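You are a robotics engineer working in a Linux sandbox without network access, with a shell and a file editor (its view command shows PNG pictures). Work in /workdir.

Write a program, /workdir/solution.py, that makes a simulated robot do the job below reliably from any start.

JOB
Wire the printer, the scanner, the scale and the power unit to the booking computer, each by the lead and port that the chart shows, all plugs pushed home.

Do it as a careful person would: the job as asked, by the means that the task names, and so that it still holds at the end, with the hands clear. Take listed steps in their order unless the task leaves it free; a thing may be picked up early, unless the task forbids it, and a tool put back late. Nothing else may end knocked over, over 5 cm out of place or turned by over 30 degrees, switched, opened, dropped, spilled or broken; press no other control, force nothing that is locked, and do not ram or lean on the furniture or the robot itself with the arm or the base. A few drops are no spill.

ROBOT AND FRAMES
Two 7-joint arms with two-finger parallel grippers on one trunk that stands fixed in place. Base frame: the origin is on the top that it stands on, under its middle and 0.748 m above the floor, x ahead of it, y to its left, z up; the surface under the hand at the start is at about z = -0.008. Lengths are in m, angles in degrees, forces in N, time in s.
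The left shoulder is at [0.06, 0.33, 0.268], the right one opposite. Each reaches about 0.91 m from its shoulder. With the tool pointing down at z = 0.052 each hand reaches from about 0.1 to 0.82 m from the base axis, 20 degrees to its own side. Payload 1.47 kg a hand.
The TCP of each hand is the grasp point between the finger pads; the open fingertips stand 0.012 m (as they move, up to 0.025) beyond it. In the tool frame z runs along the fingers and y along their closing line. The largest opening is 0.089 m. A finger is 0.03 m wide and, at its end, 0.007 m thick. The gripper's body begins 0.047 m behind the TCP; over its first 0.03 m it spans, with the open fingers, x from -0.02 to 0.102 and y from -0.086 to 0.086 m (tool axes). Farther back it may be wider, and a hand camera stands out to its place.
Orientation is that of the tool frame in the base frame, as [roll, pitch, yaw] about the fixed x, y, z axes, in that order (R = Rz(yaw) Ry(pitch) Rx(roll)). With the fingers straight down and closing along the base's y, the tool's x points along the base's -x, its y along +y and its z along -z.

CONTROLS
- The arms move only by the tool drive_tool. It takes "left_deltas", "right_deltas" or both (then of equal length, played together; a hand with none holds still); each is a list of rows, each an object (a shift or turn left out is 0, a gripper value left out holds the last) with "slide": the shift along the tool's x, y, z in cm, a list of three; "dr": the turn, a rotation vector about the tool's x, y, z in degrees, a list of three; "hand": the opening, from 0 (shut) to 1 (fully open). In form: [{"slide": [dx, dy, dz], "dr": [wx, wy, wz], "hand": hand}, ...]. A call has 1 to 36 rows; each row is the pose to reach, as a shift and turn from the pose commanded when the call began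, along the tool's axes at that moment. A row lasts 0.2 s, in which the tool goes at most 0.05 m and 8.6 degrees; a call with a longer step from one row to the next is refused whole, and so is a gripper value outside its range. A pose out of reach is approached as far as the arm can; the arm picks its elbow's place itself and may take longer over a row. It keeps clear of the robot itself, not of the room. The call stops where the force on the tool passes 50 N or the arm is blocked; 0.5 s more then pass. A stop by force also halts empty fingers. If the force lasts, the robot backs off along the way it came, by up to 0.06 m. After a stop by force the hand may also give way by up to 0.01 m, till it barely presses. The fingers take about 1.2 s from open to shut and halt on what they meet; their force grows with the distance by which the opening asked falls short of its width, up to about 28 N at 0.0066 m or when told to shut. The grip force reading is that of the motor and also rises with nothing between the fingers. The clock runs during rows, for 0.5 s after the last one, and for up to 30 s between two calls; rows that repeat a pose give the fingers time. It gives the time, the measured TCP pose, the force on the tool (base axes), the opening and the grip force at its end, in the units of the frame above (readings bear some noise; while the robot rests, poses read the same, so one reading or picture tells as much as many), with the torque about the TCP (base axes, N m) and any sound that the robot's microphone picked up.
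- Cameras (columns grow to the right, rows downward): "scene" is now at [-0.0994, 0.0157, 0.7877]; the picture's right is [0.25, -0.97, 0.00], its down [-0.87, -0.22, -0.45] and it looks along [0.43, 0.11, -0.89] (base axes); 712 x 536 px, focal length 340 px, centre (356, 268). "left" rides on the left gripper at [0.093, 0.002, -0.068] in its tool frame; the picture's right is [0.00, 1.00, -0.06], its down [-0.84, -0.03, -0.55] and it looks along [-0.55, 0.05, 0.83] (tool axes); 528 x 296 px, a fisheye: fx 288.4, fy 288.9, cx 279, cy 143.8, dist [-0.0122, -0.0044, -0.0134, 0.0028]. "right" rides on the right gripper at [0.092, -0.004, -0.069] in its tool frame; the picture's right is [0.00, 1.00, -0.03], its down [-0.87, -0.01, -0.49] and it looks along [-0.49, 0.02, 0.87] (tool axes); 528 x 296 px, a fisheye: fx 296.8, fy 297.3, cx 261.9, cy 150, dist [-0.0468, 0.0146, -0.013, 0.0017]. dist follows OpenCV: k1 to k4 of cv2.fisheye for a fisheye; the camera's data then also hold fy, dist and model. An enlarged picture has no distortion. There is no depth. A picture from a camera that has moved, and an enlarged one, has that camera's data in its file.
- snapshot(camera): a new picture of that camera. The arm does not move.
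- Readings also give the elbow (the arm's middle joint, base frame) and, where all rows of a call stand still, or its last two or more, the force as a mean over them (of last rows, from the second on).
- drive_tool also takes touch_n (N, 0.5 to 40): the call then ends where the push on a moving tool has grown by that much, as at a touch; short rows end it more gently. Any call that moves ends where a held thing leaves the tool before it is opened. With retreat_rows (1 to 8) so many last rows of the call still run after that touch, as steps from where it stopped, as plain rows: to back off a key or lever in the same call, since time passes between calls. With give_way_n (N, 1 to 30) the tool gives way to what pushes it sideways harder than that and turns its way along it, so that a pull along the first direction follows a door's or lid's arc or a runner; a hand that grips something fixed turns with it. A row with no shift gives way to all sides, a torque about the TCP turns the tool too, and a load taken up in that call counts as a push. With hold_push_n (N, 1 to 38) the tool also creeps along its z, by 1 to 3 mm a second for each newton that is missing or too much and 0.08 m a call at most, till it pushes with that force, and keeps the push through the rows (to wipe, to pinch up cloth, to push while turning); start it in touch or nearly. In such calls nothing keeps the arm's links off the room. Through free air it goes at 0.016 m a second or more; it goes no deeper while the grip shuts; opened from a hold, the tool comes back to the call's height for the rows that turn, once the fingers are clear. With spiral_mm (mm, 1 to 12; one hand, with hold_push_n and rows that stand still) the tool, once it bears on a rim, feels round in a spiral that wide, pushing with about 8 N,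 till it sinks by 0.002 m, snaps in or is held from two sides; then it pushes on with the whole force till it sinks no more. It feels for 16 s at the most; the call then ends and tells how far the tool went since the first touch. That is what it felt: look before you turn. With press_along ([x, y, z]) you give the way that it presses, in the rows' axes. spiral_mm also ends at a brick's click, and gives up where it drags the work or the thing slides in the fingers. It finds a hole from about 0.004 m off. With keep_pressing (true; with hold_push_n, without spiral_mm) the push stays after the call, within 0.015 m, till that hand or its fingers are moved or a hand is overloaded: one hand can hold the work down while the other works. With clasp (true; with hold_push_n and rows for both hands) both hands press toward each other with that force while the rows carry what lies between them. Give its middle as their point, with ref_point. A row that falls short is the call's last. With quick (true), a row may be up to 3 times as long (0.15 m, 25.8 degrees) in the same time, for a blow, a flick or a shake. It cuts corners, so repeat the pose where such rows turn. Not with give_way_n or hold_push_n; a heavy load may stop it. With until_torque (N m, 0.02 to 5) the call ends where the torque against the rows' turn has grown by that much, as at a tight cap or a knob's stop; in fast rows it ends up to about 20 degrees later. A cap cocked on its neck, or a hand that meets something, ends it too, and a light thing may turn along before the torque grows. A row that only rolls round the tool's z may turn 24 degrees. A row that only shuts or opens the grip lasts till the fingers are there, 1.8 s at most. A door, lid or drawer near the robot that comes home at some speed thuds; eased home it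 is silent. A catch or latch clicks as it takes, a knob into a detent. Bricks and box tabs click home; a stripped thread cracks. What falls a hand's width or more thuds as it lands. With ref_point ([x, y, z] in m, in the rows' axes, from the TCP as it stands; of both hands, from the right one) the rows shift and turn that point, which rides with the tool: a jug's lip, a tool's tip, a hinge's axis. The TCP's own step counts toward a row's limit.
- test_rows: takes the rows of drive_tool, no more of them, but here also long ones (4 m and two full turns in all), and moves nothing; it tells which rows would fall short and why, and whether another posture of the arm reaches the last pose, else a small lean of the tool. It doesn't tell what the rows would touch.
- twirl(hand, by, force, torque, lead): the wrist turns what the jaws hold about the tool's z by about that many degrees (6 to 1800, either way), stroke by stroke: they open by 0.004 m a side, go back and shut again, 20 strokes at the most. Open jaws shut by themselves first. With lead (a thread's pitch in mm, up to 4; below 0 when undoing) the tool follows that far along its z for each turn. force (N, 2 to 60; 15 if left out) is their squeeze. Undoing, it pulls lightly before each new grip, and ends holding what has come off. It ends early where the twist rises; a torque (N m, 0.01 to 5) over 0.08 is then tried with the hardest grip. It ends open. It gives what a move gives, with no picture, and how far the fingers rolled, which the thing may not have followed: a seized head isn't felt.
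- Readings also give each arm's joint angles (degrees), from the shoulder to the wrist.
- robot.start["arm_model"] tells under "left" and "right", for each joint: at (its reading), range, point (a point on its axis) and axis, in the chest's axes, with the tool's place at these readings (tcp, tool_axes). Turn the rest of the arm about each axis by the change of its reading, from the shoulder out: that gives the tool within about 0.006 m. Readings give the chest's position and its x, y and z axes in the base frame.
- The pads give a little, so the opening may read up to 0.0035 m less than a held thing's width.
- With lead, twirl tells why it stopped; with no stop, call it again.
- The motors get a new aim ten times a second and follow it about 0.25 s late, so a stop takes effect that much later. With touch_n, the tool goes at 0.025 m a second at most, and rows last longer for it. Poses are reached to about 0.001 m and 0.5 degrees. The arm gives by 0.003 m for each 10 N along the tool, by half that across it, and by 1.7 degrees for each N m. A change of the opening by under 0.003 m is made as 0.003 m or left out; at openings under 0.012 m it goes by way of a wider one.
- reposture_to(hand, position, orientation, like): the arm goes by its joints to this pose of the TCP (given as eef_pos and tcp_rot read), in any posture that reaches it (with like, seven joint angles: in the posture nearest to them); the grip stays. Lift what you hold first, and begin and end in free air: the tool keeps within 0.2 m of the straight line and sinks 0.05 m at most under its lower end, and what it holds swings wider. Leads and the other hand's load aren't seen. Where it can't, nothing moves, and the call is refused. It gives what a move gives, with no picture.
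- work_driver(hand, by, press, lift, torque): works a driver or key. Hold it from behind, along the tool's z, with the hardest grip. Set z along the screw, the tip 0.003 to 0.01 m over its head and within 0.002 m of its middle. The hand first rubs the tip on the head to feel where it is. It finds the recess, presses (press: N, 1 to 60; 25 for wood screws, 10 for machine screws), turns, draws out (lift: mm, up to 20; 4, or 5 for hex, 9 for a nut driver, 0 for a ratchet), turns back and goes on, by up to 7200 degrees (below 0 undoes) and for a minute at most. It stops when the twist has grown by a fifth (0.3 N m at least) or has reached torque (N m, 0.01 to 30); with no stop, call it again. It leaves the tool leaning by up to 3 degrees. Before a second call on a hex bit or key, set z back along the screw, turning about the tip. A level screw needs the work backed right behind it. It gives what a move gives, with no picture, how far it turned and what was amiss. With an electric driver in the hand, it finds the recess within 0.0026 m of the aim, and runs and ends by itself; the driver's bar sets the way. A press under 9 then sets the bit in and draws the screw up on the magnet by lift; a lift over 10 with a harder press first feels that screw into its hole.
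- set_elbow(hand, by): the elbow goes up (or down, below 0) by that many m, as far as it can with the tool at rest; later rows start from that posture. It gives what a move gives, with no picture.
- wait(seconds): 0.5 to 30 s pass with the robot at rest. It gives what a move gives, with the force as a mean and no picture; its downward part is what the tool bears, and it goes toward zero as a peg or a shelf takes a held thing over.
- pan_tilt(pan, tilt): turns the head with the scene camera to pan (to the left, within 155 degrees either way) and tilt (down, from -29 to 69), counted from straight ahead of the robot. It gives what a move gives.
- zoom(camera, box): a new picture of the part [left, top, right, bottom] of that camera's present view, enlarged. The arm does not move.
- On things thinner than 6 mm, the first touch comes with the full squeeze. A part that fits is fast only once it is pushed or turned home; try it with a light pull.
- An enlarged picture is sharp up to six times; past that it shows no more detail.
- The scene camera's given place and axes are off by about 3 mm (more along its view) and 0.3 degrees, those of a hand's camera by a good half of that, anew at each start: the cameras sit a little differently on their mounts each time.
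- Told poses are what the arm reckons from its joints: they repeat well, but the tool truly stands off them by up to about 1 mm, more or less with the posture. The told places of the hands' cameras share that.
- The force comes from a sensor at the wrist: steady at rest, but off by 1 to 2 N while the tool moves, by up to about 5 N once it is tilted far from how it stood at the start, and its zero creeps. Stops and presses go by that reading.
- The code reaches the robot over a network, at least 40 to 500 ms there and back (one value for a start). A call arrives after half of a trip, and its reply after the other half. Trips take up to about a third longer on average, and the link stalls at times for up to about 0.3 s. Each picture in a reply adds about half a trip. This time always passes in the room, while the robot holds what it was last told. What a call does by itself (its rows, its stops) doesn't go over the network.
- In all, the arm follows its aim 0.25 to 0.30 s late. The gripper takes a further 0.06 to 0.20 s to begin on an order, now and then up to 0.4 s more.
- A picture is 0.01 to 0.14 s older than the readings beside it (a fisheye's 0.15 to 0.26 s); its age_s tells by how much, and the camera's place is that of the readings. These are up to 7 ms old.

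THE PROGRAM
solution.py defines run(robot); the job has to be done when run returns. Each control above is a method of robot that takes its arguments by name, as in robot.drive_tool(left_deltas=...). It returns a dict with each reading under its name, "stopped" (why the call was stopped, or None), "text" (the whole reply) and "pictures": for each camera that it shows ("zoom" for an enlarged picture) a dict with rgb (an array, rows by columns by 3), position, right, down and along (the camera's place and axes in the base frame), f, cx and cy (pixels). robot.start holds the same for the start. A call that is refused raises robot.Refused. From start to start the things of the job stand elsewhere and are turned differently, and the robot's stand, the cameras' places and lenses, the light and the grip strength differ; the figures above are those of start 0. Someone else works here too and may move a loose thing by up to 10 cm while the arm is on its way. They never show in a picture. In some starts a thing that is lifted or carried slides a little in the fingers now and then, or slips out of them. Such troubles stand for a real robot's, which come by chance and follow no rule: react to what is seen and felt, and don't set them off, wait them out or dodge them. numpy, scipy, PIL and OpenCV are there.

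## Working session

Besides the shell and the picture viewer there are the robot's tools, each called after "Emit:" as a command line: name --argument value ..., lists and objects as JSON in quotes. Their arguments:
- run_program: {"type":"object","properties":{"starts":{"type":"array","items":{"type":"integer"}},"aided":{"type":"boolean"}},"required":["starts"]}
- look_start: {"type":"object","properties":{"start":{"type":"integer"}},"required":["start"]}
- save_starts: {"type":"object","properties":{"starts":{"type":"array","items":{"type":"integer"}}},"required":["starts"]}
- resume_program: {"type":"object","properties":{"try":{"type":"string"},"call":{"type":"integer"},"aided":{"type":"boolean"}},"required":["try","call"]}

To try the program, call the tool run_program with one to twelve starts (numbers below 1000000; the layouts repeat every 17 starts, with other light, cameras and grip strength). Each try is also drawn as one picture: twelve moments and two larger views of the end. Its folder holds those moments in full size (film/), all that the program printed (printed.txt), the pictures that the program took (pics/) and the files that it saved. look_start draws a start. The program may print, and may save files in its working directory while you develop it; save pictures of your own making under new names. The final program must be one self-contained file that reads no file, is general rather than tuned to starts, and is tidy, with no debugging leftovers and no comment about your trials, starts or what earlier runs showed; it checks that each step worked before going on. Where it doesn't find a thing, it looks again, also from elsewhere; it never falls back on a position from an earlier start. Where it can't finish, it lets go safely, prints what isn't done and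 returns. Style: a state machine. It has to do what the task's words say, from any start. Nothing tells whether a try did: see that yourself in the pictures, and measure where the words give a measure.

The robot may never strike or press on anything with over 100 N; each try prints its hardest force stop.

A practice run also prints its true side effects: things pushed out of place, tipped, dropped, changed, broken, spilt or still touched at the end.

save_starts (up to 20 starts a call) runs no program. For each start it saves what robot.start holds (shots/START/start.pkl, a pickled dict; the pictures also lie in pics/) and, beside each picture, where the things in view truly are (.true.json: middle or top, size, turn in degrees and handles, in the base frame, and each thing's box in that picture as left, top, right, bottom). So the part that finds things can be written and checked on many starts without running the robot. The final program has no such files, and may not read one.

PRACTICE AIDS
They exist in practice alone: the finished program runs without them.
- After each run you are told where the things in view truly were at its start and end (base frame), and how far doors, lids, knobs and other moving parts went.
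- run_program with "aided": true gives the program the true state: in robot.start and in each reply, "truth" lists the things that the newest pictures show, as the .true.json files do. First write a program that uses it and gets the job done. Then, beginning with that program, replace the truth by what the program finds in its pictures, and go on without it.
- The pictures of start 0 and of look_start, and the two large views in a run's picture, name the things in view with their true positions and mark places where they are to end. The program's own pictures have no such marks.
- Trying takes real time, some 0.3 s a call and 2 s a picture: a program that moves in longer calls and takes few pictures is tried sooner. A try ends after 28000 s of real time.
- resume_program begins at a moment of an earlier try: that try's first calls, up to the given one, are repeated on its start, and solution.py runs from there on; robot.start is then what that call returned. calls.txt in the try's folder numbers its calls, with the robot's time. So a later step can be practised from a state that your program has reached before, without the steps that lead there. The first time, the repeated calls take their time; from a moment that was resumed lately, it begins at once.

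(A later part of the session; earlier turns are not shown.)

View /workdir/tmp/a.png

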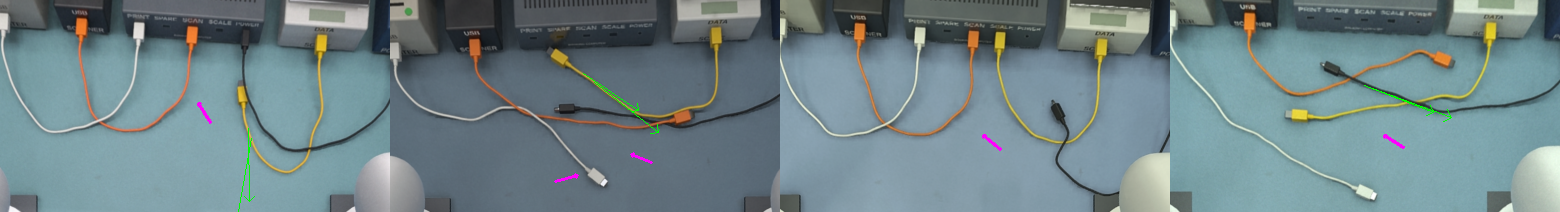

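Emit:
run_program --starts '[26,27,28,29,31,32]' --aided true

```text
start 26: the program crashed; ended at 762 s after 479 calls; force stops 0; side effects: none; picture: runs/024_start26/film.png
truly, at the start (base frame, m): white lead middle [0.282, 0.031, 0.003]; white plug middle [0.297, 0.246, 0.005], turned 26.0 degrees; white plug middle [0.267, -0.184, 0.005], turned -155.0 degrees; orange lead middle [0.353, 0.117, 0.003]; orange plug middle [0.387, 0.326, 0.005], turned -9.0 degrees; orange plug middle [0.318, -0.092, 0.005], turned 172.0 degrees; yellow lead middle [0.337, -0.094, 0.003]; yellow plug middle [0.393, 0.092, 0.007], turned -44.0 degrees; yellow plug middle [0.312, -0.295, 0.007], turned 169.0 degrees; black lead middle [0.202, -0.193, 0.003]; black plug middle [0.253, 0.033, 0.006], turned -42.0 degrees; black plug middle [0.273, -0.416, 0.006], turned -139.0 degrees; desk scanner middle [0.492, 0.192, 0.083], turned -111.0 degrees; waybill printer middle [0.507, 0.336, 0.055], turned -108.0 degrees; desk scale middle [0.438, -0.231, 0.035], turned -101.0 degrees; booking computer middle [0.473, -0.011, 0.032], turned -101.0 degrees
truly, at the end (base frame, m): white lead middle [0.318, 0.167, 0.01]; white plug middle [0.45, 0.321, 0.036], turned -96.0 degrees; white plug middle [0.266, -0.053, 0.005], turned 179.0 degrees; orange lead middle [0.307, 0.099, 0.012]; orange plug middle [0.436, 0.189, 0.036], turned -96.0 degrees; orange plug middle [0.316, -0.089, 0.005], turned -161.0 degrees; yellow lead middle [0.348, -0.075, 0.01]; yellow plug middle [0.404, 0.116, 0.007], turned -27.0 degrees; yellow plug middle [0.393, -0.227, 0.036], turned -96.0 degrees; black lead middle [0.243, -0.196, 0.01]; black plug middle [0.252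, 0.032, 0.006], turned -32.0 degrees; black plug middle [0.376, -0.363, 0.036], turned -96.0 degrees; desk scanner middle [0.505, 0.181, 0.083], turned -96.0 degrees; booking computer middle [0.484, -0.012, 0.032], turned -96.0 degrees; waybill printer middle [0.519, 0.313, 0.055], turned -96.0 degrees; wiring chart middle [0.631, -0.082, 0.132], turned -96.0 degrees
Traceback (most recent call last):
  File "solution.py", line 1811, in run
    Job(Spy(robot)).run()
    ~~~~~~~~~~~~~~~~~~~^^
  File "solution.py", line 1287, in run
    state = state()
  File "solution.py", line 1465, in shift_plug
    TRACE("hold", round(desk.depth(self.plug) * 1000), hold and (hold.degrees, round(hold.tilt)), "jam" * self.jammed, (port.place.local(goal.origin)[:2] * 1000).round(), round(goal.heading))
                                                                                                  ~~~~~~^~~~~~~~~~~~~
TypeError: can't multiply sequence by non-int of type 'numpy.bool'

start 27: the program ran to its end; ended at 1223 s after 771 calls; force stops 0; side effects: none; picture: runs/024_start27/film.png
truly, at the start (base frame, m): white lead middle [0.3, 0.211, -0.003]; white plug middle [0.359, 0.435, -0.001], turned -15.0 degrees; white plug middle [0.241, -0.013, -0.001], turned 165.0 degrees; orange lead middle [0.253, 0.038, -0.001]; orange plug middle [0.342, 0.21, -0.001], turned -59.0 degrees; orange plug middle [0.184, -0.154, -0.001], turned 144.0 degrees; yellow lead middle [0.29, -0.139, -0.003]; yellow plug middle [0.354, 0.039, 0.001], turned -15.0 degrees; yellow plug middle [0.346, -0.29, 0.001], turned -114.0 degrees; black lead middle [0.29, -0.174, 0.0]; black plug middle [0.326, 0.069, 0.0], turned -8.0 degrees; black plug middle [0.25, -0.415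, 0.0], turned 162.0 degrees; desk scanner middle [0.458, 0.187, 0.077], turned -111.0 degrees; waybill printer middle [0.471, 0.347, 0.049], turned -133.0 degrees; booking computer middle [0.474, -0.02, 0.026], turned -94.0 degrees; desk scale middle [0.458, -0.242, 0.029], turned -94.0 degrees
truly, at the end (base frame, m): white lead middle [0.312, 0.203, 0.011]; white plug middle [0.429, 0.309, 0.029], turned -94.0 degrees; white plug middle [0.412, 0.076, 0.029], turned -94.0 degrees; orange lead middle [0.31, 0.091, 0.011]; orange plug middle [0.419, 0.176, 0.029], turned -94.0 degrees; orange plug middle [0.405, -0.016, 0.03], turned -94.0 degrees; yellow lead middle [0.297, -0.139, 0.012]; yellow plug middle [0.404, -0.061, 0.029], turned -94.0 degrees; yellow plug middle [0.391, -0.237, 0.029], turned -94.0 degrees; black lead middle [0.278, -0.229, 0.009]; black plug middle [0.399, -0.107, 0.029], turned -94.0 degrees; black plug middle [0.379, -0.376, 0.029], turned -94.0 degrees
154 PRINTER lift_device: the left arm was stopped: stopped in row 1 (left hand): the held thing left the tool; the commanded pose is now the m
632 WHITE>COMPUTER reel_in: the cord is not in the fingers by itself
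771  All plugs are home.

start 28: the program crashed; ended at 1032 s after 600 calls; force stops 0; side effects: none; picture: runs/024_start28/film.png
truly, at the start (base frame, m): white lead middle [0.164, 0.122, -0.005]; white plug middle [0.235, 0.321, -0.002], turned 14.0 degrees; white plug middle [0.18, -0.078, -0.002], turned -142.0 degrees; orange lead middle [0.292, 0.166, -0.005]; orange plug middle [0.305, 0.356, -0.002], turned -29.0 degrees; orange plug middle [0.314, -0.026, -0.002], turned 157.0 degrees; yellow lead middle [0.346, -0.072, -0.004]; yellow plug middle [0.388, 0.122, -0.001], turned -26.0 degrees; yellow plug middle [0.325, -0.271, -0.001], turned 165.0 degrees; black lead middle [0.25, -0.107, -0.004]; black plug middle [0.255, 0.138, -0.001], turned -5.0 degrees; black plug middle [0.25, -0.351, -0.001], turned -179.0 degrees; desk scanner middle [0.406, 0.244, 0.075], turned -90.0 degrees; desk scale middle [0.445, -0.187, 0.028], turned -95.0 degrees; waybill printer middle [0.422, 0.406, 0.048], turned -111.0 degrees; booking computer middle [0.474, 0.045, 0.024], turned -92.0 degrees
truly, at the end (base frame, m): white lead middle [0.302, 0.263, 0.009]; white plug middle [0.415, 0.373, 0.028], turned -92.0 degrees; white plug middle [0.407, 0.139, 0.027], turned -92.0 degrees; orange lead middle [0.309, 0.152, 0.002]; orange plug middle [0.411, 0.24, 0.028], turned -92.0 degrees; orange plug middle [0.314, -0.026, -0.002], turned 157.0 degrees; yellow lead middle [0.34, -0.053, 0.003]; yellow plug middle [0.393, 0.136, -0.001], turned -19.0 degrees; yellow plug middle [0.4, -0.187, 0.028], turned -92.0 degrees; black lead middle [0.289, -0.177, 0.008]; black plug middle [0.402, -0.045, 0.028], turned -92.0 degrees;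 black plug middle [0.394, -0.322, 0.028], turned -92.0 degrees; booking computer middle [0.474, 0.045, 0.024], turned -92.0 degrees; desk scale middle [0.467, -0.189, 0.028], turned -92.0 degrees; wiring chart middle [0.629, -0.024, 0.125], turned -91.0 degrees; desk scanner middle [0.48, 0.238, 0.075], turned -92.0 degrees
528 YELLOW>COMPUTER reel_in: neither the YELLOW plug nor its cord can be got at
533 YELLOW>COMPUTER reel_in: neither the YELLOW plug nor its cord can be got at
Traceback (most recent call last):
  File "solution.py", line 1811, in run
    Job(Spy(robot)).run()
    ~~~~~~~~~~~~~~~~~~~^^
  File "solution.py", line 1287, in run
    state = state()
  File "solution.py", line 1465, in shift_plug
    TRACE("hold", round(desk.depth(self.plug) * 1000), hold and (hold.degrees, round(hold.tilt)), "jam" * self.jammed, (port.place.local(goal.origin)[:2] * 1000).round(), round(goal.heading))
                                                                                                  ~~~~~~^~~~~~~~~~~~~
TypeError: can't multiply sequence by non-int of type 'numpy.bool'

start 29: the program crashed; ended at 1108 s after 667 calls; force stops 2, the hardest at 59 N; side effects: none; picture: runs/024_start29/film.png
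truly, at the start (base frame, m): white lead middle [0.258, -0.17, -0.001]; white plug middle [0.297, 0.021, 0.001], turned -51.0 degrees; white plug middle [0.21, -0.362, 0.001], turned 130.0 degrees; orange lead middle [0.366, -0.164, -0.001]; orange plug middle [0.336, 0.04, 0.001], turned 12.0 degrees; orange plug middle [0.397, -0.36, 0.001], turned -155.0 degrees; yellow lead middle [0.391, -0.424, -0.001]; yellow plug middle [0.362, -0.225, 0.003], turned 3.0 degrees; yellow plug middle [0.364, -0.612, 0.003], turned 143.0 degrees; black lead middle [0.306, -0.368, -0.001]; black plug middle [0.297, -0.121, 0.002], turned 2.0 degrees; black plug middle [0.315, -0.614, 0.002], turned -178.0 degrees; desk scanner middle [0.432, -0.059, 0.079], turned -85.0 degrees; waybill printer middle [0.467, 0.077, 0.051], turned -83.0 degrees; booking computer middle [0.476, -0.251, 0.028], turned -86.0 degrees
truly, at the end (base frame, m): white lead middle [0.301, -0.043, 0.013]; white plug middle [0.402, 0.073, 0.031], turned -87.0 degrees; white plug middle [0.416, -0.163, 0.032], turned -87.0 degrees; orange lead middle [0.352, -0.183, 0.005]; orange plug middle [0.41, -0.06, 0.032], turned -87.0 degrees; orange plug middle [0.407, -0.366, 0.002], turned -155.0 degrees; yellow lead middle [0.364, -0.365, 0.006]; yellow plug middle [0.342, -0.181, 0.003], turned 33.0 degrees; yellow plug middle [0.436, -0.477, 0.032], turned -87.0 degrees; black lead middle [0.327, -0.437, 0.005]; black plug middle [0.297, -0.196, 0.002], turned 2.0 degrees; black plug middle [0.441, -0.613, 0.031], turned -87.0 degrees; desk scale middle [0.503, -0.473, 0.031], turned -87.0 degrees; booking computer middle [0.49, -0.251, 0.028], turned -87.0 degrees; wiring chart middle [0.663, -0.288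, 0.129], turned -86.0 degrees; power unit middle [0.511, -0.61, 0.031], turned -87.0 degrees
138 SCANNER lift_device: the SCANNER is not in the fingers
155 SCANNER lift_device: the SCANNER is not in the fingers
172 SCANNER lift_device: the SCANNER is not in the fingers
Traceback (most recent call last):
  File "solution.py", line 1811, in run
    Job(Spy(robot)).run()
    ~~~~~~~~~~~~~~~~~~~^^
  File "solution.py", line 1287, in run
    state = state()
  File "solution.py", line 1465, in shift_plug
    TRACE("hold", round(desk.depth(self.plug) * 1000), hold and (hold.degrees, round(hold.tilt)), "jam" * self.jammed, (port.place.local(goal.origin)[:2] * 1000).round(), round(goal.heading))
                                                                                                  ~~~~~~^~~~~~~~~~~~~
TypeError: can't multiply sequence by non-int of type 'numpy.bool'

start 31: the program crashed; ended at 370 s after 205 calls; force stops 0; side effects: none; picture: runs/024_start31/film.png
truly, at the start (base frame, m): white lead middle [0.172, 0.155, -0.002]; white plug middle [0.188, 0.374, -0.001], turned 18.0 degrees; white plug middle [0.125, -0.057, -0.001], turned -156.0 degrees; orange lead middle [0.228, 0.104, -0.003]; orange plug middle [0.164, 0.305, -0.001], turned 18.0 degrees; orange plug middle [0.291, -0.098, -0.001], turned -162.0 degrees; yellow lead middle [0.384, -0.148, -0.003]; yellow plug middle [0.383, 0.056, 0.001], turned 0.0 degrees; yellow plug middle [0.386, -0.351, 0.001], turned -180.0 degrees; black lead middle [0.286, -0.12, -0.003]; black plug middle [0.315, 0.124, 0.0], turned 6.0 degrees; black plug middle [0.249, -0.362, 0.0], turned 162.0 degrees; desk scanner middle [0.454, 0.212, 0.077], turned -91.0 degrees; desk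 scale middle [0.457, -0.202, 0.029], turned -89.0 degrees; wiring chart middle [0.632, -0.059, 0.126], turned -88.0 degrees; booking computer middle [0.465, 0.02, 0.026], turned -88.0 degrees
truly, at the end (base frame, m): white lead middle [0.172, 0.155, -0.002]; white plug middle [0.188, 0.374, -0.001], turned 18.0 degrees; white plug middle [0.125, -0.057, -0.001], turned -156.0 degrees; orange lead middle [0.228, 0.104, -0.003]; orange plug middle [0.164, 0.305, -0.001], turned 18.0 degrees; orange plug middle [0.291, -0.098, -0.001], turned -162.0 degrees; yellow lead middle [0.384, -0.148, -0.003]; yellow plug middle [0.383, 0.056, 0.001], turned 0.0 degrees; yellow plug middle [0.386, -0.351, 0.001], turned -180.0 degrees; black lead middle [0.286, -0.12, -0.003]; black plug middle [0.315, 0.124, 0.0], turned 6.0 degrees; black plug middle [0.249, -0.362, 0.0], turned 162.0 degrees; power unit middle [0.48, -0.352, 0.029], turned -89.0 degrees; desk scale middle [0.475, -0.202, 0.029], turned -88.0 degrees; wiring chart middle [0.632, -0.059, 0.126], turned -88.0 degrees; booking computer middle [0.466, 0.02, 0.026], turned -88.0 degrees
Traceback (most recent call last):
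  File "solution.py", line 1811, in run
    Job(Spy(robot)).run()
    ~~~~~~~~~~~~~~~~~~~^^
  File "solution.py", line 1287, in run
    state = state()
  File "solution.py", line 1465, in shift_plug
    TRACE("hold", round(desk.depth(self.plug) * 1000), hold and (hold.degrees, round(hold.tilt)), "jam" * self.jammed, (port.place.local(goal.origin)[:2] * 1000).round(), round(goal.heading))
                                                                                                  ~~~~~~^~~~~~~~~~~~~
TypeError: can't multiply sequence by non-int of type 'numpy.bool'

start 32: the program ran to its end; ended at 1042 s after 683 calls; force stops 0; side effects: none; picture: runs/024_start32/film.png
truly, at the start (base frame, m): white lead middle [0.303, 0.378, -0.001]; white plug middle [0.227, 0.587, 0.002], turned 41.0 degrees; white plug middle [0.308, 0.15, 0.002], turned -178.0 degrees; orange lead middle [0.255, 0.122, 0.0]; orange plug middle [0.251, 0.325, 0.002], turned 15.0 degrees; orange plug middle [0.147, -0.027, 0.002], turned 105.0 degrees; yellow lead middle [0.373, 0.041, 0.0]; yellow plug middle [0.352, 0.239, 0.003], turned 8.0 degrees; yellow plug middle [0.304, -0.123, 0.003], turned 111.0 degrees; black lead middle [0.223, -0.024, 0.0]; black plug middle [0.186, 0.194, 0.003], turned 67.0 degrees; black plug middle [0.271, -0.25, 0.003], turned -137.0 degrees; wiring chart middle [0.639, 0.038, 0.129], turned -89.0 degrees; booking computer middle [0.466, 0.111, 0.028], turned -89.0 degrees; desk scale middle [0.456, -0.099, 0.032], turned -86.0 degrees; desk scanner middle [0.449, 0.306, 0.079], turned -96.0 degrees
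truly, at the end (base frame, m): white lead middle [0.284, 0.318, 0.013]; white plug middle [0.391, 0.432, 0.032], turned -89.0 degrees; white plug middle [0.395, 0.201, 0.032], turned -89.0 degrees; orange lead middle [0.293, 0.208, 0.014]; orange plug middle [0.393, 0.304, 0.032], turned -89.0 degrees; orange plug middle [0.397, 0.109, 0.032], turned -89.0 degrees; yellow lead middle [0.299, -0.019, 0.014]; yellow plug middle [0.4, 0.064, 0.032], turned -89.0 degrees; yellow plug middle [0.403, -0.099, 0.032], turned -89.0 degrees; black lead middle [0.29, -0.109, 0.012]; black plug middle [0.399, 0.017, 0.032], turned -89.0 degrees; black plug middle [0.404, -0.25, 0.032], turned -89.0 degrees
683  All plugs are home.
```

```bash
cd /workdir && grep -n "jammed" src/*.py && wc -l src/*.py && cat dev/build.py
```

```text
src/f_job.py:25:        self.jammed = False           # whether it has to make way for another
src/f_job.py:96:        self.jammed = desk.in_a_jam(self.task, plugs)
src/f_job.py:195:        if self.jammed or not desk.has_room(self.plug, port.lead):
src/f_job.py:216:        TRACE("hold", round(desk.depth(self.plug) * 1000), hold and (hold.degrees, round(hold.tilt)), "jam" * self.jammed, (port.place.local(goal.origin)[:2] * 1000).round(), round(goal.heading))
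   86 src/a_head.py
  446 src/b_vision.py
  264 src/c_arm.py
   64 src/d_cameras.py
   41 src/dbg.py
  343 src/e_desk.py
  562 src/f_job.py
   19 src/t_common.py
 1825 total
import sys,re
parts=[open(f'/workdir/src/{n}.py').read() for n in('a_head','b_vision','c_arm','d_cameras','e_desk','f_job')]
parts=[p.strip('\n')+'\n\n\n' for p in parts]
if 'final' in sys.argv:
    s=''.join(parts).rstrip('\n')+'\n'
    s='\n'.join(l for l in s.split('\n') if not re.search(r'\b(TRACE|DEBUG|SAVE|STATE|ABORT)\(|^\s+log( = |\.append)',l))
else:
    s=''.join(parts[:1]+[open('/workdir/src/dbg.py').read()]+parts[1:]).replace('Job(robot).run()','Job(Spy(robot)).run()')
compile(s,'s','exec'); open('/workdir/solution.py','w').write(s); print(len(s.split('\n')),'lines')
```

```bash
cd /workdir && cat src/f_job.py
```

```text
# ---------------------------------------------------------------- the job

TRIES = 10
# Where a device is gripped: the TCP's x and z in the device's frame, the hand's turns against it, and the width there.
HOLDS = {"PRINTER": (0.016, 0.118, (-90, 90), 0.063), "SCANNER": (0.031, 0.155, (180, 0), 0.072),
         "POWER UNIT": (0.0, 0.062, (180, 0), 0.080), "SCALE": (0.016, 0.085, (90, -90), 0.070)}
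# For each new try at seeing the desk: the swing of the parked arms and the head's extra pan.
VIEWPOINTS = ((0, 0), (-15, -5), (20, 5), (-10, 10), (35, -10))
# Shifts to the side and upward with which a plug is offered to its port.
PROBES = 0.0014 * np.array([(0, 0), (0, 1), (0, -1), (1, 0), (-1, 0), (0, 2), (0, -2), (0, 3)])


class Job:
    """A state machine: each state is a method that returns the next state, and a failed step leads to recover."""

    def __init__(self, robot):
        self.robot = robot
        self.arms = [Arm(robot, side) for side in ("left", "right")]
        self.cameras = Cameras(robot)
        self.desk = Desk(self.cameras.middle, [arm.linkage.shoulder for arm in self.arms])
        self.arm = self.arms[0]       # the one at work
        self.task = None              # the device or port in hand
        self.plug = None              # where that port's plug lies
        self.close_view = None        # the hand's last look at it
        self.jammed = False           # whether it has to make way for another
        self.misses = 0               # looks that did not find it where it was expected
        self.hold = STRAIGHT          # how the hand has the plug
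        self.mouth = None             # the TCP's place with the plug's tip at the port
        self.way_back = []            # poses from a safe place for the held thing to where the hand is
        self.viewpoint = 0
        self.setbacks = 0

    def run(self):
        state = self.survey
        while state:
            STATE(self, state)
            try:
                state = state()
            except (StepFailed, self.robot.Refused) as failure:
                print(f"{state.__name__}: {failure}")
                self.setbacks += 1
                state = self.recover if self.setbacks < 7 * TRIES else self.finish
            state = state if not ABORT(self, state) else self.finish

    # ------------------------------------------------------------ states: getting to know the desk

    def survey(self):
        """Finds the devices and reads the chart."""
        desk = self.desk
        self.look_from_above(with_chart=True)
        spots = level_grid(np.arange(0.4, 0.7, 0.01), desk.computer.place.origin[1] + np.arange(-0.4, 0.4, 0.01))
        chart = desk.view.best(CHART, spots, np.arange(-18, 19, 6), 0.0)
        if not chart:
            raise StepFailed("the chart is not in sight")
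        for name, colour, label in read_chart(desk.view, chart):
            side = int(np.sign(SLOTS[name]))
            outer = Port(desk.devices[name], LEADS[colour], side)
            outer.partner = Port(desk.computer, LEADS[colour], -side, label, partner=outer)
            desk.ports += [outer, outer.partner]
        return self.feel_desk

    def feel_desk(self):
        """Each hand touches a bare spot, which gives the desk's height, and checks its camera there."""
        spots = level_grid(np.arange(0.2, 0.33, 0.01), np.arange(-0.12, 0.13, 0.01))
        spot = self.desk.barest([Place(spot, 180.0) for spot in spots]).origin
        heights = []
        for arm in self.arms:
            self.begin([[(spot + 0.02 * UP, tool(0))]], arms=[arm])
            arm.move(spot + 0.055 * UP, gap=0.0, rest=2)
            self.cameras.calibrate(arm)
            heights.append(arm.touch(-0.06 * UP)[2] - FINGERTIP)
        TRACE("desk", np.round(heights, 4))
        if np.ptp(heights) > 0.0035:
            raise StepFailed("the hands disagree about the desk's height")
        self.desk.height, self.desk.row = np.mean(heights), self.desk.computer.place
        return self.choose

    def choose(self):
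        """Looks at how things stand and takes up the next task."""
        desk = self.desk
        self.look_from_above()
        if state := self.next_device():
            return state
        ports = [port for port in desk.ports if port.device.done and not port.done and port.failures < TRIES]
        if not ports:
            return self.finish
        self.task = next((port for port in ports if port.filled and not port.awkward), None)
        if self.task:
            return self.press_home
        loose = {colour: desk.loose_plugs(desk.view, LEADS[colour]) for colour in {port.lead.colour for port in ports}}
        found = {port: desk.plug_for(port, loose[port.lead.colour]) for port in ports}
        plugs = {port: place for port, (_, place) in found.items()}
        self.task, self.misses = min(ports, key=lambda port: desk.difficulty(port, plugs)), 0
        score, self.plug = found[self.task]
        TRACE("options", " ".join(f"{p.lead.colour[0]}{p.device.name[0]}{desk.difficulty(p, plugs):.1f}/{found[p][0]:.2f}" for p in ports))
        self.jammed = desk.in_a_jam(self.task, plugs)
        return self.approach_plug if score > SURE else self.search_plug

    # ------------------------------------------------------------ states: standing the devices against the rail

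    def lift_device(self):
        """Lifts a device just clear of the desk and sets it down square in front of the rail."""
        device, desk = self.task, self.desk
        x, z, turns, width = HOLDS[device.name]

        def route(degrees):
            return [(place.at(x, 0, z), tool(place.heading + degrees)) for place in desk.way_to_slot(device)]

        turns = [degrees for degrees in turns if desk.clearance(route(degrees)[-1], FULL_OPENING, device) > 0.0] or turns
        degrees = turns[self.begin([route(degrees) for degrees in turns], TRAVEL_HEIGHT)]
        arm = self.arm
        self.look_at_device()
        (grasp, axes), *carry, end = route(degrees)
        arm.move((*grasp[:2], TRAVEL_HEIGHT), axes)
        arm.settle(grasp + 0.04 * UP, axes)
        arm.move(grasp, touch_n=8)
        arm.grip(0.0)
        if abs(arm.gap - width + 0.001) > 0.005:
            raise StepFailed(f"the {device.name} is not in the fingers")
        self.carry([(grasp, axes)] + carry, step=0.01, turn_step=4.0)
        self.way_back = [end]
        self.put_down(FULL_OPENING)
        device.place = desk.way_to_slot(device)[-1]
        return self.seat_device

    def seat_device(self):
        """Pushes a device back till it bears on the rail. That also tells just where its front is."""
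        device, desk, place = self.task, self.desk, self.task.place
        middle = PORT_PITCH / 2 * any(port.filled and not port.offset for port in desk.ports_of(device))
        offsets = [middle] + [-1.5 * PORT_PITCH, 1.5 * PORT_PITCH] * (device is desk.computer)
        self.begin([[(place.at(-0.04, 0, 0.25), tool(place.heading))]
                    + [(place.at(FRONT - 0.04, y, 0.05), tool(place.heading, 10)) for y in offsets]], TRAVEL_HEIGHT)
        self.look_at_device()
        if desk.far_from_slot(device):
            raise StepFailed(f"the {device.name} is not in front of its place")
        points = []
        for y in offsets:
            points.append(self.press_front(device.place.moved(FRONT, y, 0.027)))
            if device is desk.computer and device.place.local(points[0])[0] > FRONT + 0.025:
                device.failures += 1
                return self.choose
        place = Place(device.place.origin, bearing(points[2] - points[1]) - 90 if device is desk.computer else desk.row.heading)
        device.place = place.moved(place.local(points[-1])[0] - FRONT)
        if device is desk.computer:
            desk.row = device.place
        TRACE("seated", device.name, (desk.row.local(device.place.origin) * 1000).round(1), round(place.heading, 2))
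        if abs(desk.row.local(device.place.origin)[0]) > 0.005:
            raise StepFailed(f"the {device.name} does not stand against the rail")
        return self.find_ports

    def find_ports(self):
        """Finds the ports on a seated device and reads the computer's labels."""
        device, place, ports = self.task, self.task.place, self.desk.ports_of(self.task)
        self.arm.move(place.at(FRONT - 0.055, 0, 0.165), tool(place.heading), gap=FULL_OPENING, rest=3)
        view = self.cameras.close_up(self.arm, place.at(FRONT, 0, PORT_HEIGHT), 296)
        if device is self.desk.computer and not any(port.pushed for port in ports):
            offsets = PORT_PITCH * np.arange(2, -3, -1)
            patches = [view.flatten(place.at(FRONT, y, 0.053), -place.axes[:, 1], UP, 0.06, 0.02, 0.0004) for y in offsets]
            labels = read_words(patches, PORT_NAMES, range(15, 25))
            for port in ports:
                port.offset = offsets[labels.index(port.label)]
        if port := min((port for port in ports if not port.filled), key=lambda port: abs(port.offset), default=None):
            device.place = place.moved(y=find_port(view, port.place, port.lead, (0.015, 0.006))[1])
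        device.done = True
        return self.next_device() or self.choose

    # ------------------------------------------------------------ states: getting at a plug

    def search_plug(self):
        """Looks with a hand's camera for a plug that is not plainly in sight: where it may be, and where its cord leads."""
        port, desk, hint = self.task, self.desk, self.plug
        other_end = desk.plug_for(port.partner, desk.loose_plugs(desk.view, port.lead))[1]
        start = (port.partner.place if port.partner.filled or not other_end else other_end).at(-0.05)
        clues = ([hint] if hint else []) + desk.cord_from(start, port.lead)[-1:]
        looks = [place.origin[1] for place in clues] + list(start[1] + port.side * np.array([0.36, 0.12, -0.12]))
        while looks:
            y, looks = looks[0], [other for other in looks if abs(other - looks[0]) > 0.1]
            with suppress(StepFailed):
                self.begin([[(np.array([0.3, y - 0.06 * side, TRAVEL_HEIGHT]), tool(90 * side))] for side in (1, -1)], TRAVEL_HEIGHT)
                view = self.cameras.close_up(self.arm)
                found = desk.loose_plugs(view, port.lead)
                SAVE("search", view, port.lead.colour); TRACE("search", round(y, 2), [(round(s, 2), p.origin[:2].round(2).tolist()) for s, p in found])
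                self.plug = desk.plug_for(port, [(score, place) for score, place in found
                                                 if score > SURE or any(clue.distance(place.origin) < 0.04 for clue in clues)])[1]
                if self.plug:
                    return self.approach_plug
        self.plug = None
        return self.reel_in

    def approach_plug(self):
        """Goes over the plug, looks at it closely and decides whether it can go straight to its port."""
        port, desk = self.task, self.desk
        if port.awkward or desk.trapped(port, self.plug) and port.failures < TRIES / 2:
            return self.reel_in
        if self.jammed or not desk.has_room(self.plug, port.lead):
            return self.shift_plug
        try:
            self.begin([[STRAIGHT.at(place) for place in port.way(self.plug) + [port.place.moved(0.015)]]])
        except StepFailed:
            return self.shift_plug
        return self.look_at_plug() or (self.fetch_plug if desk.has_room(self.plug, port.lead) else self.shift_plug)

    def shift_plug(self):
        """Takes a plug in whatever way the hand gets at it and lays it in the open near its port."""
        port, desk = self.task, self.desk
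        rest = desk.resting_place(port)
        goals = [rest.moved(degrees=share * (port.turn_from(self.plug) - port.turn_from(rest))) for share in (0.0, 0.5, 1.0)]
        options = list(itertools.product(goals, desk.holds_for(self.plug, port.lead)))
        try:
            goal, hold = options[self.begin([[hold.at(place) for place in port.way(self.plug, goal)] for goal, hold in options])]
        except StepFailed:
            return self.reel_in
        if state := self.look_at_plug():
            return state
        hold = next((other for other in desk.holds_for(self.plug, port.lead) if other.degrees == hold.degrees), None)
        TRACE("hold", round(desk.depth(self.plug) * 1000), hold and (hold.degrees, round(hold.tilt)), "jam" * self.jammed, (port.place.local(goal.origin)[:2] * 1000).round(), round(goal.heading))
        if not hold:
            return self.reel_in
        self.way_back = [self.carry_plug(port.way(self.pick(hold), goal))]
        self.put_down(port.lead.opening)
        port.failures, port.shifted = port.failures + 0.5, True
        return self.choose

    def reel_in(self):
        """Pulls on the cord till a plug that is out of sight, out of reach or under another lead lies in the open."""
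        port, desk, lead = self.task, self.desk, self.task.lead
        port.failures, port.awkward = port.failures + 0.5, False
        options = [(piece, shift, degrees) for piece, shift in desk.pulls(port, self.plug) for degrees in (0, 180)
                   if desk.has_room(piece, lead, Hold(degrees))][:4]
        if not options:
            raise StepFailed(f"neither the {lead.colour} plug nor its cord can be got at")

        def route(piece, shift, degrees):
            position, axes = Hold(degrees, tips=0.0005).at(piece)
            return [(position + step, axes) for step in (0.0, 0.016 * UP, shift + 0.016 * UP, shift + 0.005 * UP)]

        piece, shift, degrees = options[self.begin([route(*option) for option in options])]
        arm, across = self.arm, piece.world(level_grid([0.0], np.arange(-0.025, 0.025, 0.0005)))
        view = self.cameras.close_up(arm, piece.origin)
        SAVE("cord", view, lead.colour, piece.origin, piece.heading); TRACE("reel", piece.origin.round(3), shift.round(3))
        piece = next(view.candidates(lead.cord, across, piece.heading + np.arange(-18, 19, 3), 1, 0.3), None)
        if not piece:
            raise StepFailed(f"the {lead.colour} cord is no longer there")
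        *poses, end = route(piece, shift, degrees)
        self.come_down(*poses[0], CORD_OPENING)
        arm.grip(0.0)
        TRACE("cord gap", arm.gap)
        if not 0.001 < arm.gap < CORD:
            raise StepFailed("the cord is not in the fingers by itself")
        self.carry(poses, step=0.005, touch_n=5)
        self.way_back = [end]
        self.put_down(CORD_OPENING)
        return self.choose

    def fetch_plug(self):
        """Brings the plug in front of its port, a little lower."""
        port, lead = self.task, self.task.lead
        way = port.way(self.pick(STRAIGHT))
        if self.arm.gap > lead.width and not lead.round_port:
            self.square_grip()
        end = self.carry_plug(way)
        rest = self.desk.resting_place(port)
        rest.heading = np.clip(rest.heading, *sorted((way[0].heading, way[-1].heading)))
        self.way_back = [self.hold.at(place) for place in (rest, rest.moved(z=CARRYING_HEIGHT), way[-3])]
< truncated lines 265-294 >
...         TRACE("in at", y, z)
                return self.release_plug
        raise StepFailed("the plug does not go into its port")

    def press_home(self):
        """Pushes a plug that sits in its port but was not heard to snap in. The fingers take it by the neck, behind its body."""
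        port, lead = self.task, self.task.lead
        port.awkward = True
        position, axes = STRAIGHT.at(port.place.moved(-BODY - FINGER_HALF_WIDTH - 0.002, 0.0, -lead.height / 2))
        self.begin([[(position, axes), STRAIGHT.at(port.place)]])
        self.come_down(position, axes, lead.opening)
        self.arm.grip(0.0)
        TRACE("neck", self.arm.gap)
        self.mouth = Place(self.arm.position, port.place.heading).moved(-lead.tip)
        if self.arm.gap < 0.001 or not self.press_in(self.mouth):
            raise StepFailed("there is no plug in the port")
        port.pushed = True
        return self.release_plug

    def release_plug(self):
        """Eases the push and lets go. The next overview shows whether the plug has stayed in."""
        arm, forward = self.arm, self.mouth.axes[:, 0]
        self.task.awkward, self.way_back = False, []
        arm.move(*arm.pose, rest=2)
        arm.grip(self.task.lead.opening)
        arm.move(arm.aim[0] + 0.03 * UP - 0.004 * forward, step=0.01)
        return self.choose

    # ------------------------------------------------------------ states: setbacks and the end

    def recover(self):
        """Puts down what is held, and goes on with a new look at the desk."""
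        if self.task:
            self.task.failures += 1
        else:
            self.viewpoint += 1
        if self.way_back:
            self.put_down(self.arm.gap + 0.012)
        elif self.arm.gap > 0.001:
            self.arm.grip(self.arm.gap + 0.012)
        if self.setbacks > 6 * TRIES:
            return self.finish
        return self.choose if self.desk.row else self.feel_desk if self.desk.ports else self.survey

    def finish(self):
        """Takes the hands away and tells what is not done."""
        for arm in self.arms:
            try:
                arm.park()
            except (StepFailed, self.robot.Refused) as failure:
                print(f"The {arm.side} arm is not parked: {failure}")
        ports = self.desk.ports
        undone = [f"the {port.lead.colour} lead at the {port.device.name}" for port in ports if not port.done]
        print("All plugs are home." if ports and not undone else f"Not done: {', '.join(undone) or 'all the wiring'}.")

    # ------------------------------------------------------------ looking

    def look_from_above(self, with_chart=False):
        """Parks the arms and takes a picture of the whole desk."""
        self.task = self.desk.view = None
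        for arm in sorted(self.arms, key=lambda arm: arm is not self.arm):
            self.park(arm)
        if self.viewpoint:
            pan, tilt = self.robot.start["head pan, tilt"]
            self.robot.pan_tilt(pan=pan + VIEWPOINTS[self.viewpoint % len(VIEWPOINTS)][1], tilt=tilt)
        self.desk.update(self.cameras.overview(with_chart))

    def look_at_device(self):
        device, guess, steps = self.task, self.task.place, np.arange(-0.1, 0.101, 0.01)
        view = self.cameras.close_up(self.arm)
        place = view.best(device.shape, guess.world(level_grid(steps, steps)), guess.heading + np.arange(-24, 25, 12), 0.08, guess)
        SAVE("device", view, device.name, device.place.origin, device.place.heading)
        if not place:
            raise StepFailed(f"the {device.name} is no longer there")
        device.place, _ = view.edge_fit(device.shape, place, 0.001, 0.001)
        TRACE("look", (guess.local(device.place.origin)[:2] * 1000).round(1), round(device.place.heading - guess.heading, 1))

    def look_at_plug(self):
        """Finds the plug anew from just above. Gives the state to go on with if it does not lie as expected."""
        port, expected = self.task, self.plug
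        view = self.close_view = self.cameras.close_up(self.arm, expected.origin)
        found = [(score, place) for score, place in self.desk.loose_plugs(view, port.lead)
                 if score > SURE or expected.distance(place.origin) < 0.02]
        SAVE("plug", view, port.lead.colour, self.plug.origin, self.plug.heading)
        self.plug = min((place for _, place in found), key=lambda place: expected.distance(place.origin), default=None)
        if self.plug:
            self.plug, _ = view.edge_fit(port.lead.plug, self.plug, 0.0021, 0.0007)
            TRACE("plug", round(found[0][0], 2), (expected.local(self.plug.origin)[:2] * 1000).round(), round(wrap(self.plug.heading - expected.heading)), TRUTH(self))
            if expected.distance(self.plug.origin) < 0.03 and abs(wrap(self.plug.heading - expected.heading)) < 20:
                return None
        self.misses += 1
        return self.reel_in if self.misses > 2 else self.approach_plug if self.plug else self.search_plug

    # ------------------------------------------------------------ handling

    def next_device(self):
        """Takes up a device that does not stand against the rail yet, if there is one, and gives the state for it."""
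        for device in self.desk.devices.values():
            if not device.done and device.failures < TRIES:
                self.task = device
                return self.lift_device if self.desk.far_from_slot(device) else self.seat_device
        return None

    def park(self, arm):
        """Where the work lies far to an arm's own side, that arm swings out to keep the chart in sight."""
        aside = np.clip(100 * self.cameras.middle * np.sign(arm.linkage.shoulder[1]) - 10, 0, 30)
        arm.park(VIEWPOINTS[self.viewpoint % len(VIEWPOINTS)][0] - aside)

    def begin(self, routes, height=LOOKING_HEIGHT, arms=None):
        """Brings the arm that follows one of the routes most easily over its start. Tells which route it is."""
        routes = [[(np.array([*route[0][0][:2], height]), route[0][1])] + route for route in routes]
        other = dict(zip(self.arms, self.arms[::-1]))

        def crowds(arm, route):
            return min(np.hypot(*(position - other[arm].linkage.shoulder)[:2]) for position, _ in route) < 0.28

        options = [(strain + 2 * crowds(arm, route) + 0.2 * index, index, arm, angles) for index, route in enumerate(routes)
                   for arm in arms or self.arms for strain, angles in arm.linkage.starts([arm.over(*route[0])] + route)]
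        for strain, index, arm, angles in sorted(options, key=lambda option: option[0])[:6]:
            if crowds(arm, routes[index]):
                other[arm].park(-60)
            else:
                self.park(other[arm])
            self.arm = arm
            TRACE("begin", arm.side, index, round(strain, 2), angles.round())
            if arm.take_posture(angles) and arm.can_follow(routes[index]):
                arm.move(*routes[index][0], gap=FULL_OPENING * (1 if height > LOOKING_HEIGHT else 0.5), rest=3)
                return index
        raise StepFailed("neither arm gets there")

    def press_front(self, front):
        """Pushes on a device's front with the fingertips till it gives no more. Gives the point where they are then."""
        arm, forward = self.arm, front.axes[:, 0]
        axes, corner = tool(front.heading, 10), np.array([-FINGER_HALF_WIDTH, 0.0, FINGERTIP])
        start = front.at(-0.018) - axes @ corner
        arm.move((*start[:2], min(arm.aim[0][2], 0.2)), axes, gap=0.0)
        arm.move(start + 0.03 * UP)
        arm.move(start, touch_n=8, rest=2)
        free = arm.force
        if arm.drive(start + 0.06 * forward, touch_n=5):
            raise StepFailed("the device's front is not there")
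        log = []
        for _ in range(60):
            point, force = arm.position + arm.pose[1] @ corner, (arm.force - free) @ front.axes
            in_line = self.desk.computer.done and self.desk.row.local(point)[0] > FRONT - 0.001
            log.append(f"{front.local(point)[0] * 1000:.1f}:{-force[0]:.0f}/{force[1]:.0f}/{force[2]:.0f}")
            if -force[0] > (23 if in_line else 32) and (in_line or np.hypot(*force[1:]) < 4):
                TRACE("press", " ".join(log))
                arm.move(arm.position - 0.018 * forward, axes)
                arm.move(arm.aim[0] + 0.06 * UP)
                return point
            arm.drive(arm.aim[0] + front.axes @ (0.003 * (-force[0] < 32), 0.0003 * force[1], 0.0003 * force[2]), step=0.0015)
        raise StepFailed("the device does not come to bear on the rail")

    def come_down(self, position, axes, gap):
        """Lowers the open fingers to a pose on the desk, or till they meet something."""
        arm = self.arm
        arm.move((*position[:2], arm.aim[0][2]), axes, gap=gap)
        arm.move(position + 0.06 * UP)
        arm.move(position + 0.02 * UP, touch_n=8)
        arm.settle(position + 0.02 * UP, axes)
        arm.drive(arm.aim[0] - 0.02 * UP, step=0.003, touch_n=4)

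    def pick(self, hold):
        """Grips the plug where it lies. Gives the place from which it can be lifted without another lead.

        The fingers come down where no lead is and sweep along to the plug. Failing that, they stay above the leads.
        """
        arm, port, lead, forward = self.arm, self.task, self.task.lead, self.plug.axes[:, 0]
        port.awkward = True
        landing = self.desk.landing(self.close_view, self.plug, lead, hold)
        if not landing:
            hold = replace(hold, tips=max(hold.tips, CORD + 0.0005))
        ahead, gap = landing or (0.0, lead.opening)
        self.come_down(*hold.at(self.plug.moved(ahead)), gap)
        if gap < lead.opening:
            arm.grip(lead.opening)
        if ahead:
            position = arm.aim[0] - ahead * forward
            arm.move(position - 0.006 * np.sign(ahead) * forward, touch_n=10)
            arm.move(position, rest=2)
        self.hold = replace(hold, tips=hold.tips + (arm.position - hold.at(self.plug)[0])[2])
        TRACE("ahead", landing and (ahead and round(ahead * 1000)), "tips", round(self.hold.tips * 1000, 1))
        if self.hold.tips > max(lead.height - 0.0045, hold.tips + 0.002):
            raise StepFailed("the fingers do not get down beside the plug")
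        arm.grip(0.0)
        SAVE("held", self.cameras.close_up(arm, self.plug.at(0.0, 0, 0.006), 200), arm.pose, lead.colour, self.hold.tips + FINGERTIP)
        port.awkward = arm.gap > CORD
        self.check_grip()
        return self.plug.moved(ahead - 0.012) if ahead < 0 else self.plug

    def square_grip(self):
        """A twisted cord rolls its plug onto an edge. The hand then tilts as far, to one side or the other, and grips anew."""
        arm, lead = self.arm, self.task.lead
        roll = min(lead.roll(arm.gap), 25.0)
        sine, cosine = np.sin(np.radians(roll)), np.cos(np.radians(roll))
        middle = self.plug.at(GRIP_POINT, 0.0, (lead.width * sine + lead.height * cosine) / 2)
        tips = (STRAIGHT.tips + ((lead.opening - lead.width) / 2 + FINGER_THICKNESS) * sine) / cosine
        for tilt in (roll, -roll):
            axes = Hold(tilt=tilt).at(self.plug)[1]
            pose = middle - (FINGERTIP + tips - lead.height / 2) * axes[:, 2], axes
            if not self.holds_squarely(0.0007) and self.desk.clearance(pose, lead.opening) > 0.002:
                arm.grip(lead.opening)
                arm.move(*pose, turn_step=4.0, rest=2, touch_n=10)
                arm.grip(0.0)
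                self.hold = Hold(tips=tips + (arm.position - pose[0])[2])
                TRACE("tilt", round(tilt), "gap", arm.gap, "tips", round(self.hold.tips * 1000, 1))

    def holds_squarely(self, slack):
        return abs(self.arm.gap - self.task.lead.width) < slack

    def check_grip(self):
        lead = self.task.lead
        TRACE("gap", self.arm.gap) if abs(self.arm.gap - self.task.lead.width) > 0.0005 else None
        if not lead.height - 0.002 < self.arm.gap < lead.diagonal + 0.0006:
            raise StepFailed("the plug is not in the fingers by itself")

    def carry_plug(self, way):
        """Takes the plug along its way, but for the last pose, which it gives. It stops if another lead is caught."""
        *poses, end = [self.hold.at(place) for place in way]
        self.arm.move(*poses[0], step=0.01, turn_step=6.0)
        self.carry(poses, step=0.005, turn_step=6.0, touch_n=4)
        self.task.awkward = False
        self.check_grip()
        return end

    def carry(self, poses, **pace):
        """Goes on from the first of the poses through the others."""
        self.way_back = poses[:1]
        for pose in poses[1:]:
            self.arm.move(*pose, **pace)
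            log = self.arm.force if len(self.way_back) < 2 else log; TRACE("DRAG", len(self.way_back), (self.arm.force - log).round(1)) if np.linalg.norm(self.arm.force - log) > 1.5 and isinstance(self.task, Port) else None
            self.way_back.append(pose)

    def press_in(self, mouth):
        """Pushes the plug in, giving way to the sides, and the harder the deeper it gets. Tells whether it went in."""
        arm, port, axes = self.arm, self.task, tool(mouth.heading)
        free, moving, port.pushed = arm.force, True, False
        log = []
        for _ in range(45):
            force, advance = (arm.force - free) @ mouth.axes, mouth.local(arm.position)[0]
            port.pushed = port.pushed or "snap" in arm.reply["text"] or "click" in arm.reply["text"]
            log.append(f"{advance * 1000:.1f}:{-force[0]:.0f}{'*' * port.pushed}"); PUSHLOG(self, mouth, force)
            if advance > port.lead.tip + 0.016:
                break
            if not moving or -force[0] > (18 if port.pushed else np.interp(advance, (0.0005, 0.0045), (9, 40))):
                TRACE("blocked" if advance < 0.0045 else "push", " ".join(log), (mouth.local(arm.position)[1:] * 1000).round(1))
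                if port.pushed or advance > port.lead.tip - 0.003:
                    return True
                break
            straighten = rotation_matrix(0.7 * rotation_vector(axes @ arm.pose[1].T))
            moving = arm.drive(arm.aim[0] + mouth.axes @ (0.0015, 0.0003 * force[1], 0.0002 * force[2]), straighten @ arm.aim[1], rest=2)
        arm.move(mouth.at(-0.002, *mouth.local(arm.position)[1:]), axes, step=0.003)
        return False

    def put_down(self, opening):
        """Takes what is held along the way back, lets go of it on the desk and lifts the hand off."""
        arm, ((position, axes), *between), self.way_back = self.arm, self.way_back, []
        for pose in reversed(between):
            if arm.gap < 0.001:
                return
            arm.drive(*pose, step=0.01, turn_step=5.0)
        arm.drive(position - 0.001 * UP, axes, step=0.003, touch_n=10)
        arm.grip(opening)
        arm.move(arm.aim[0] + 0.04 * UP, step=0.01)


def run(robot):
    Job(robot).run()
```

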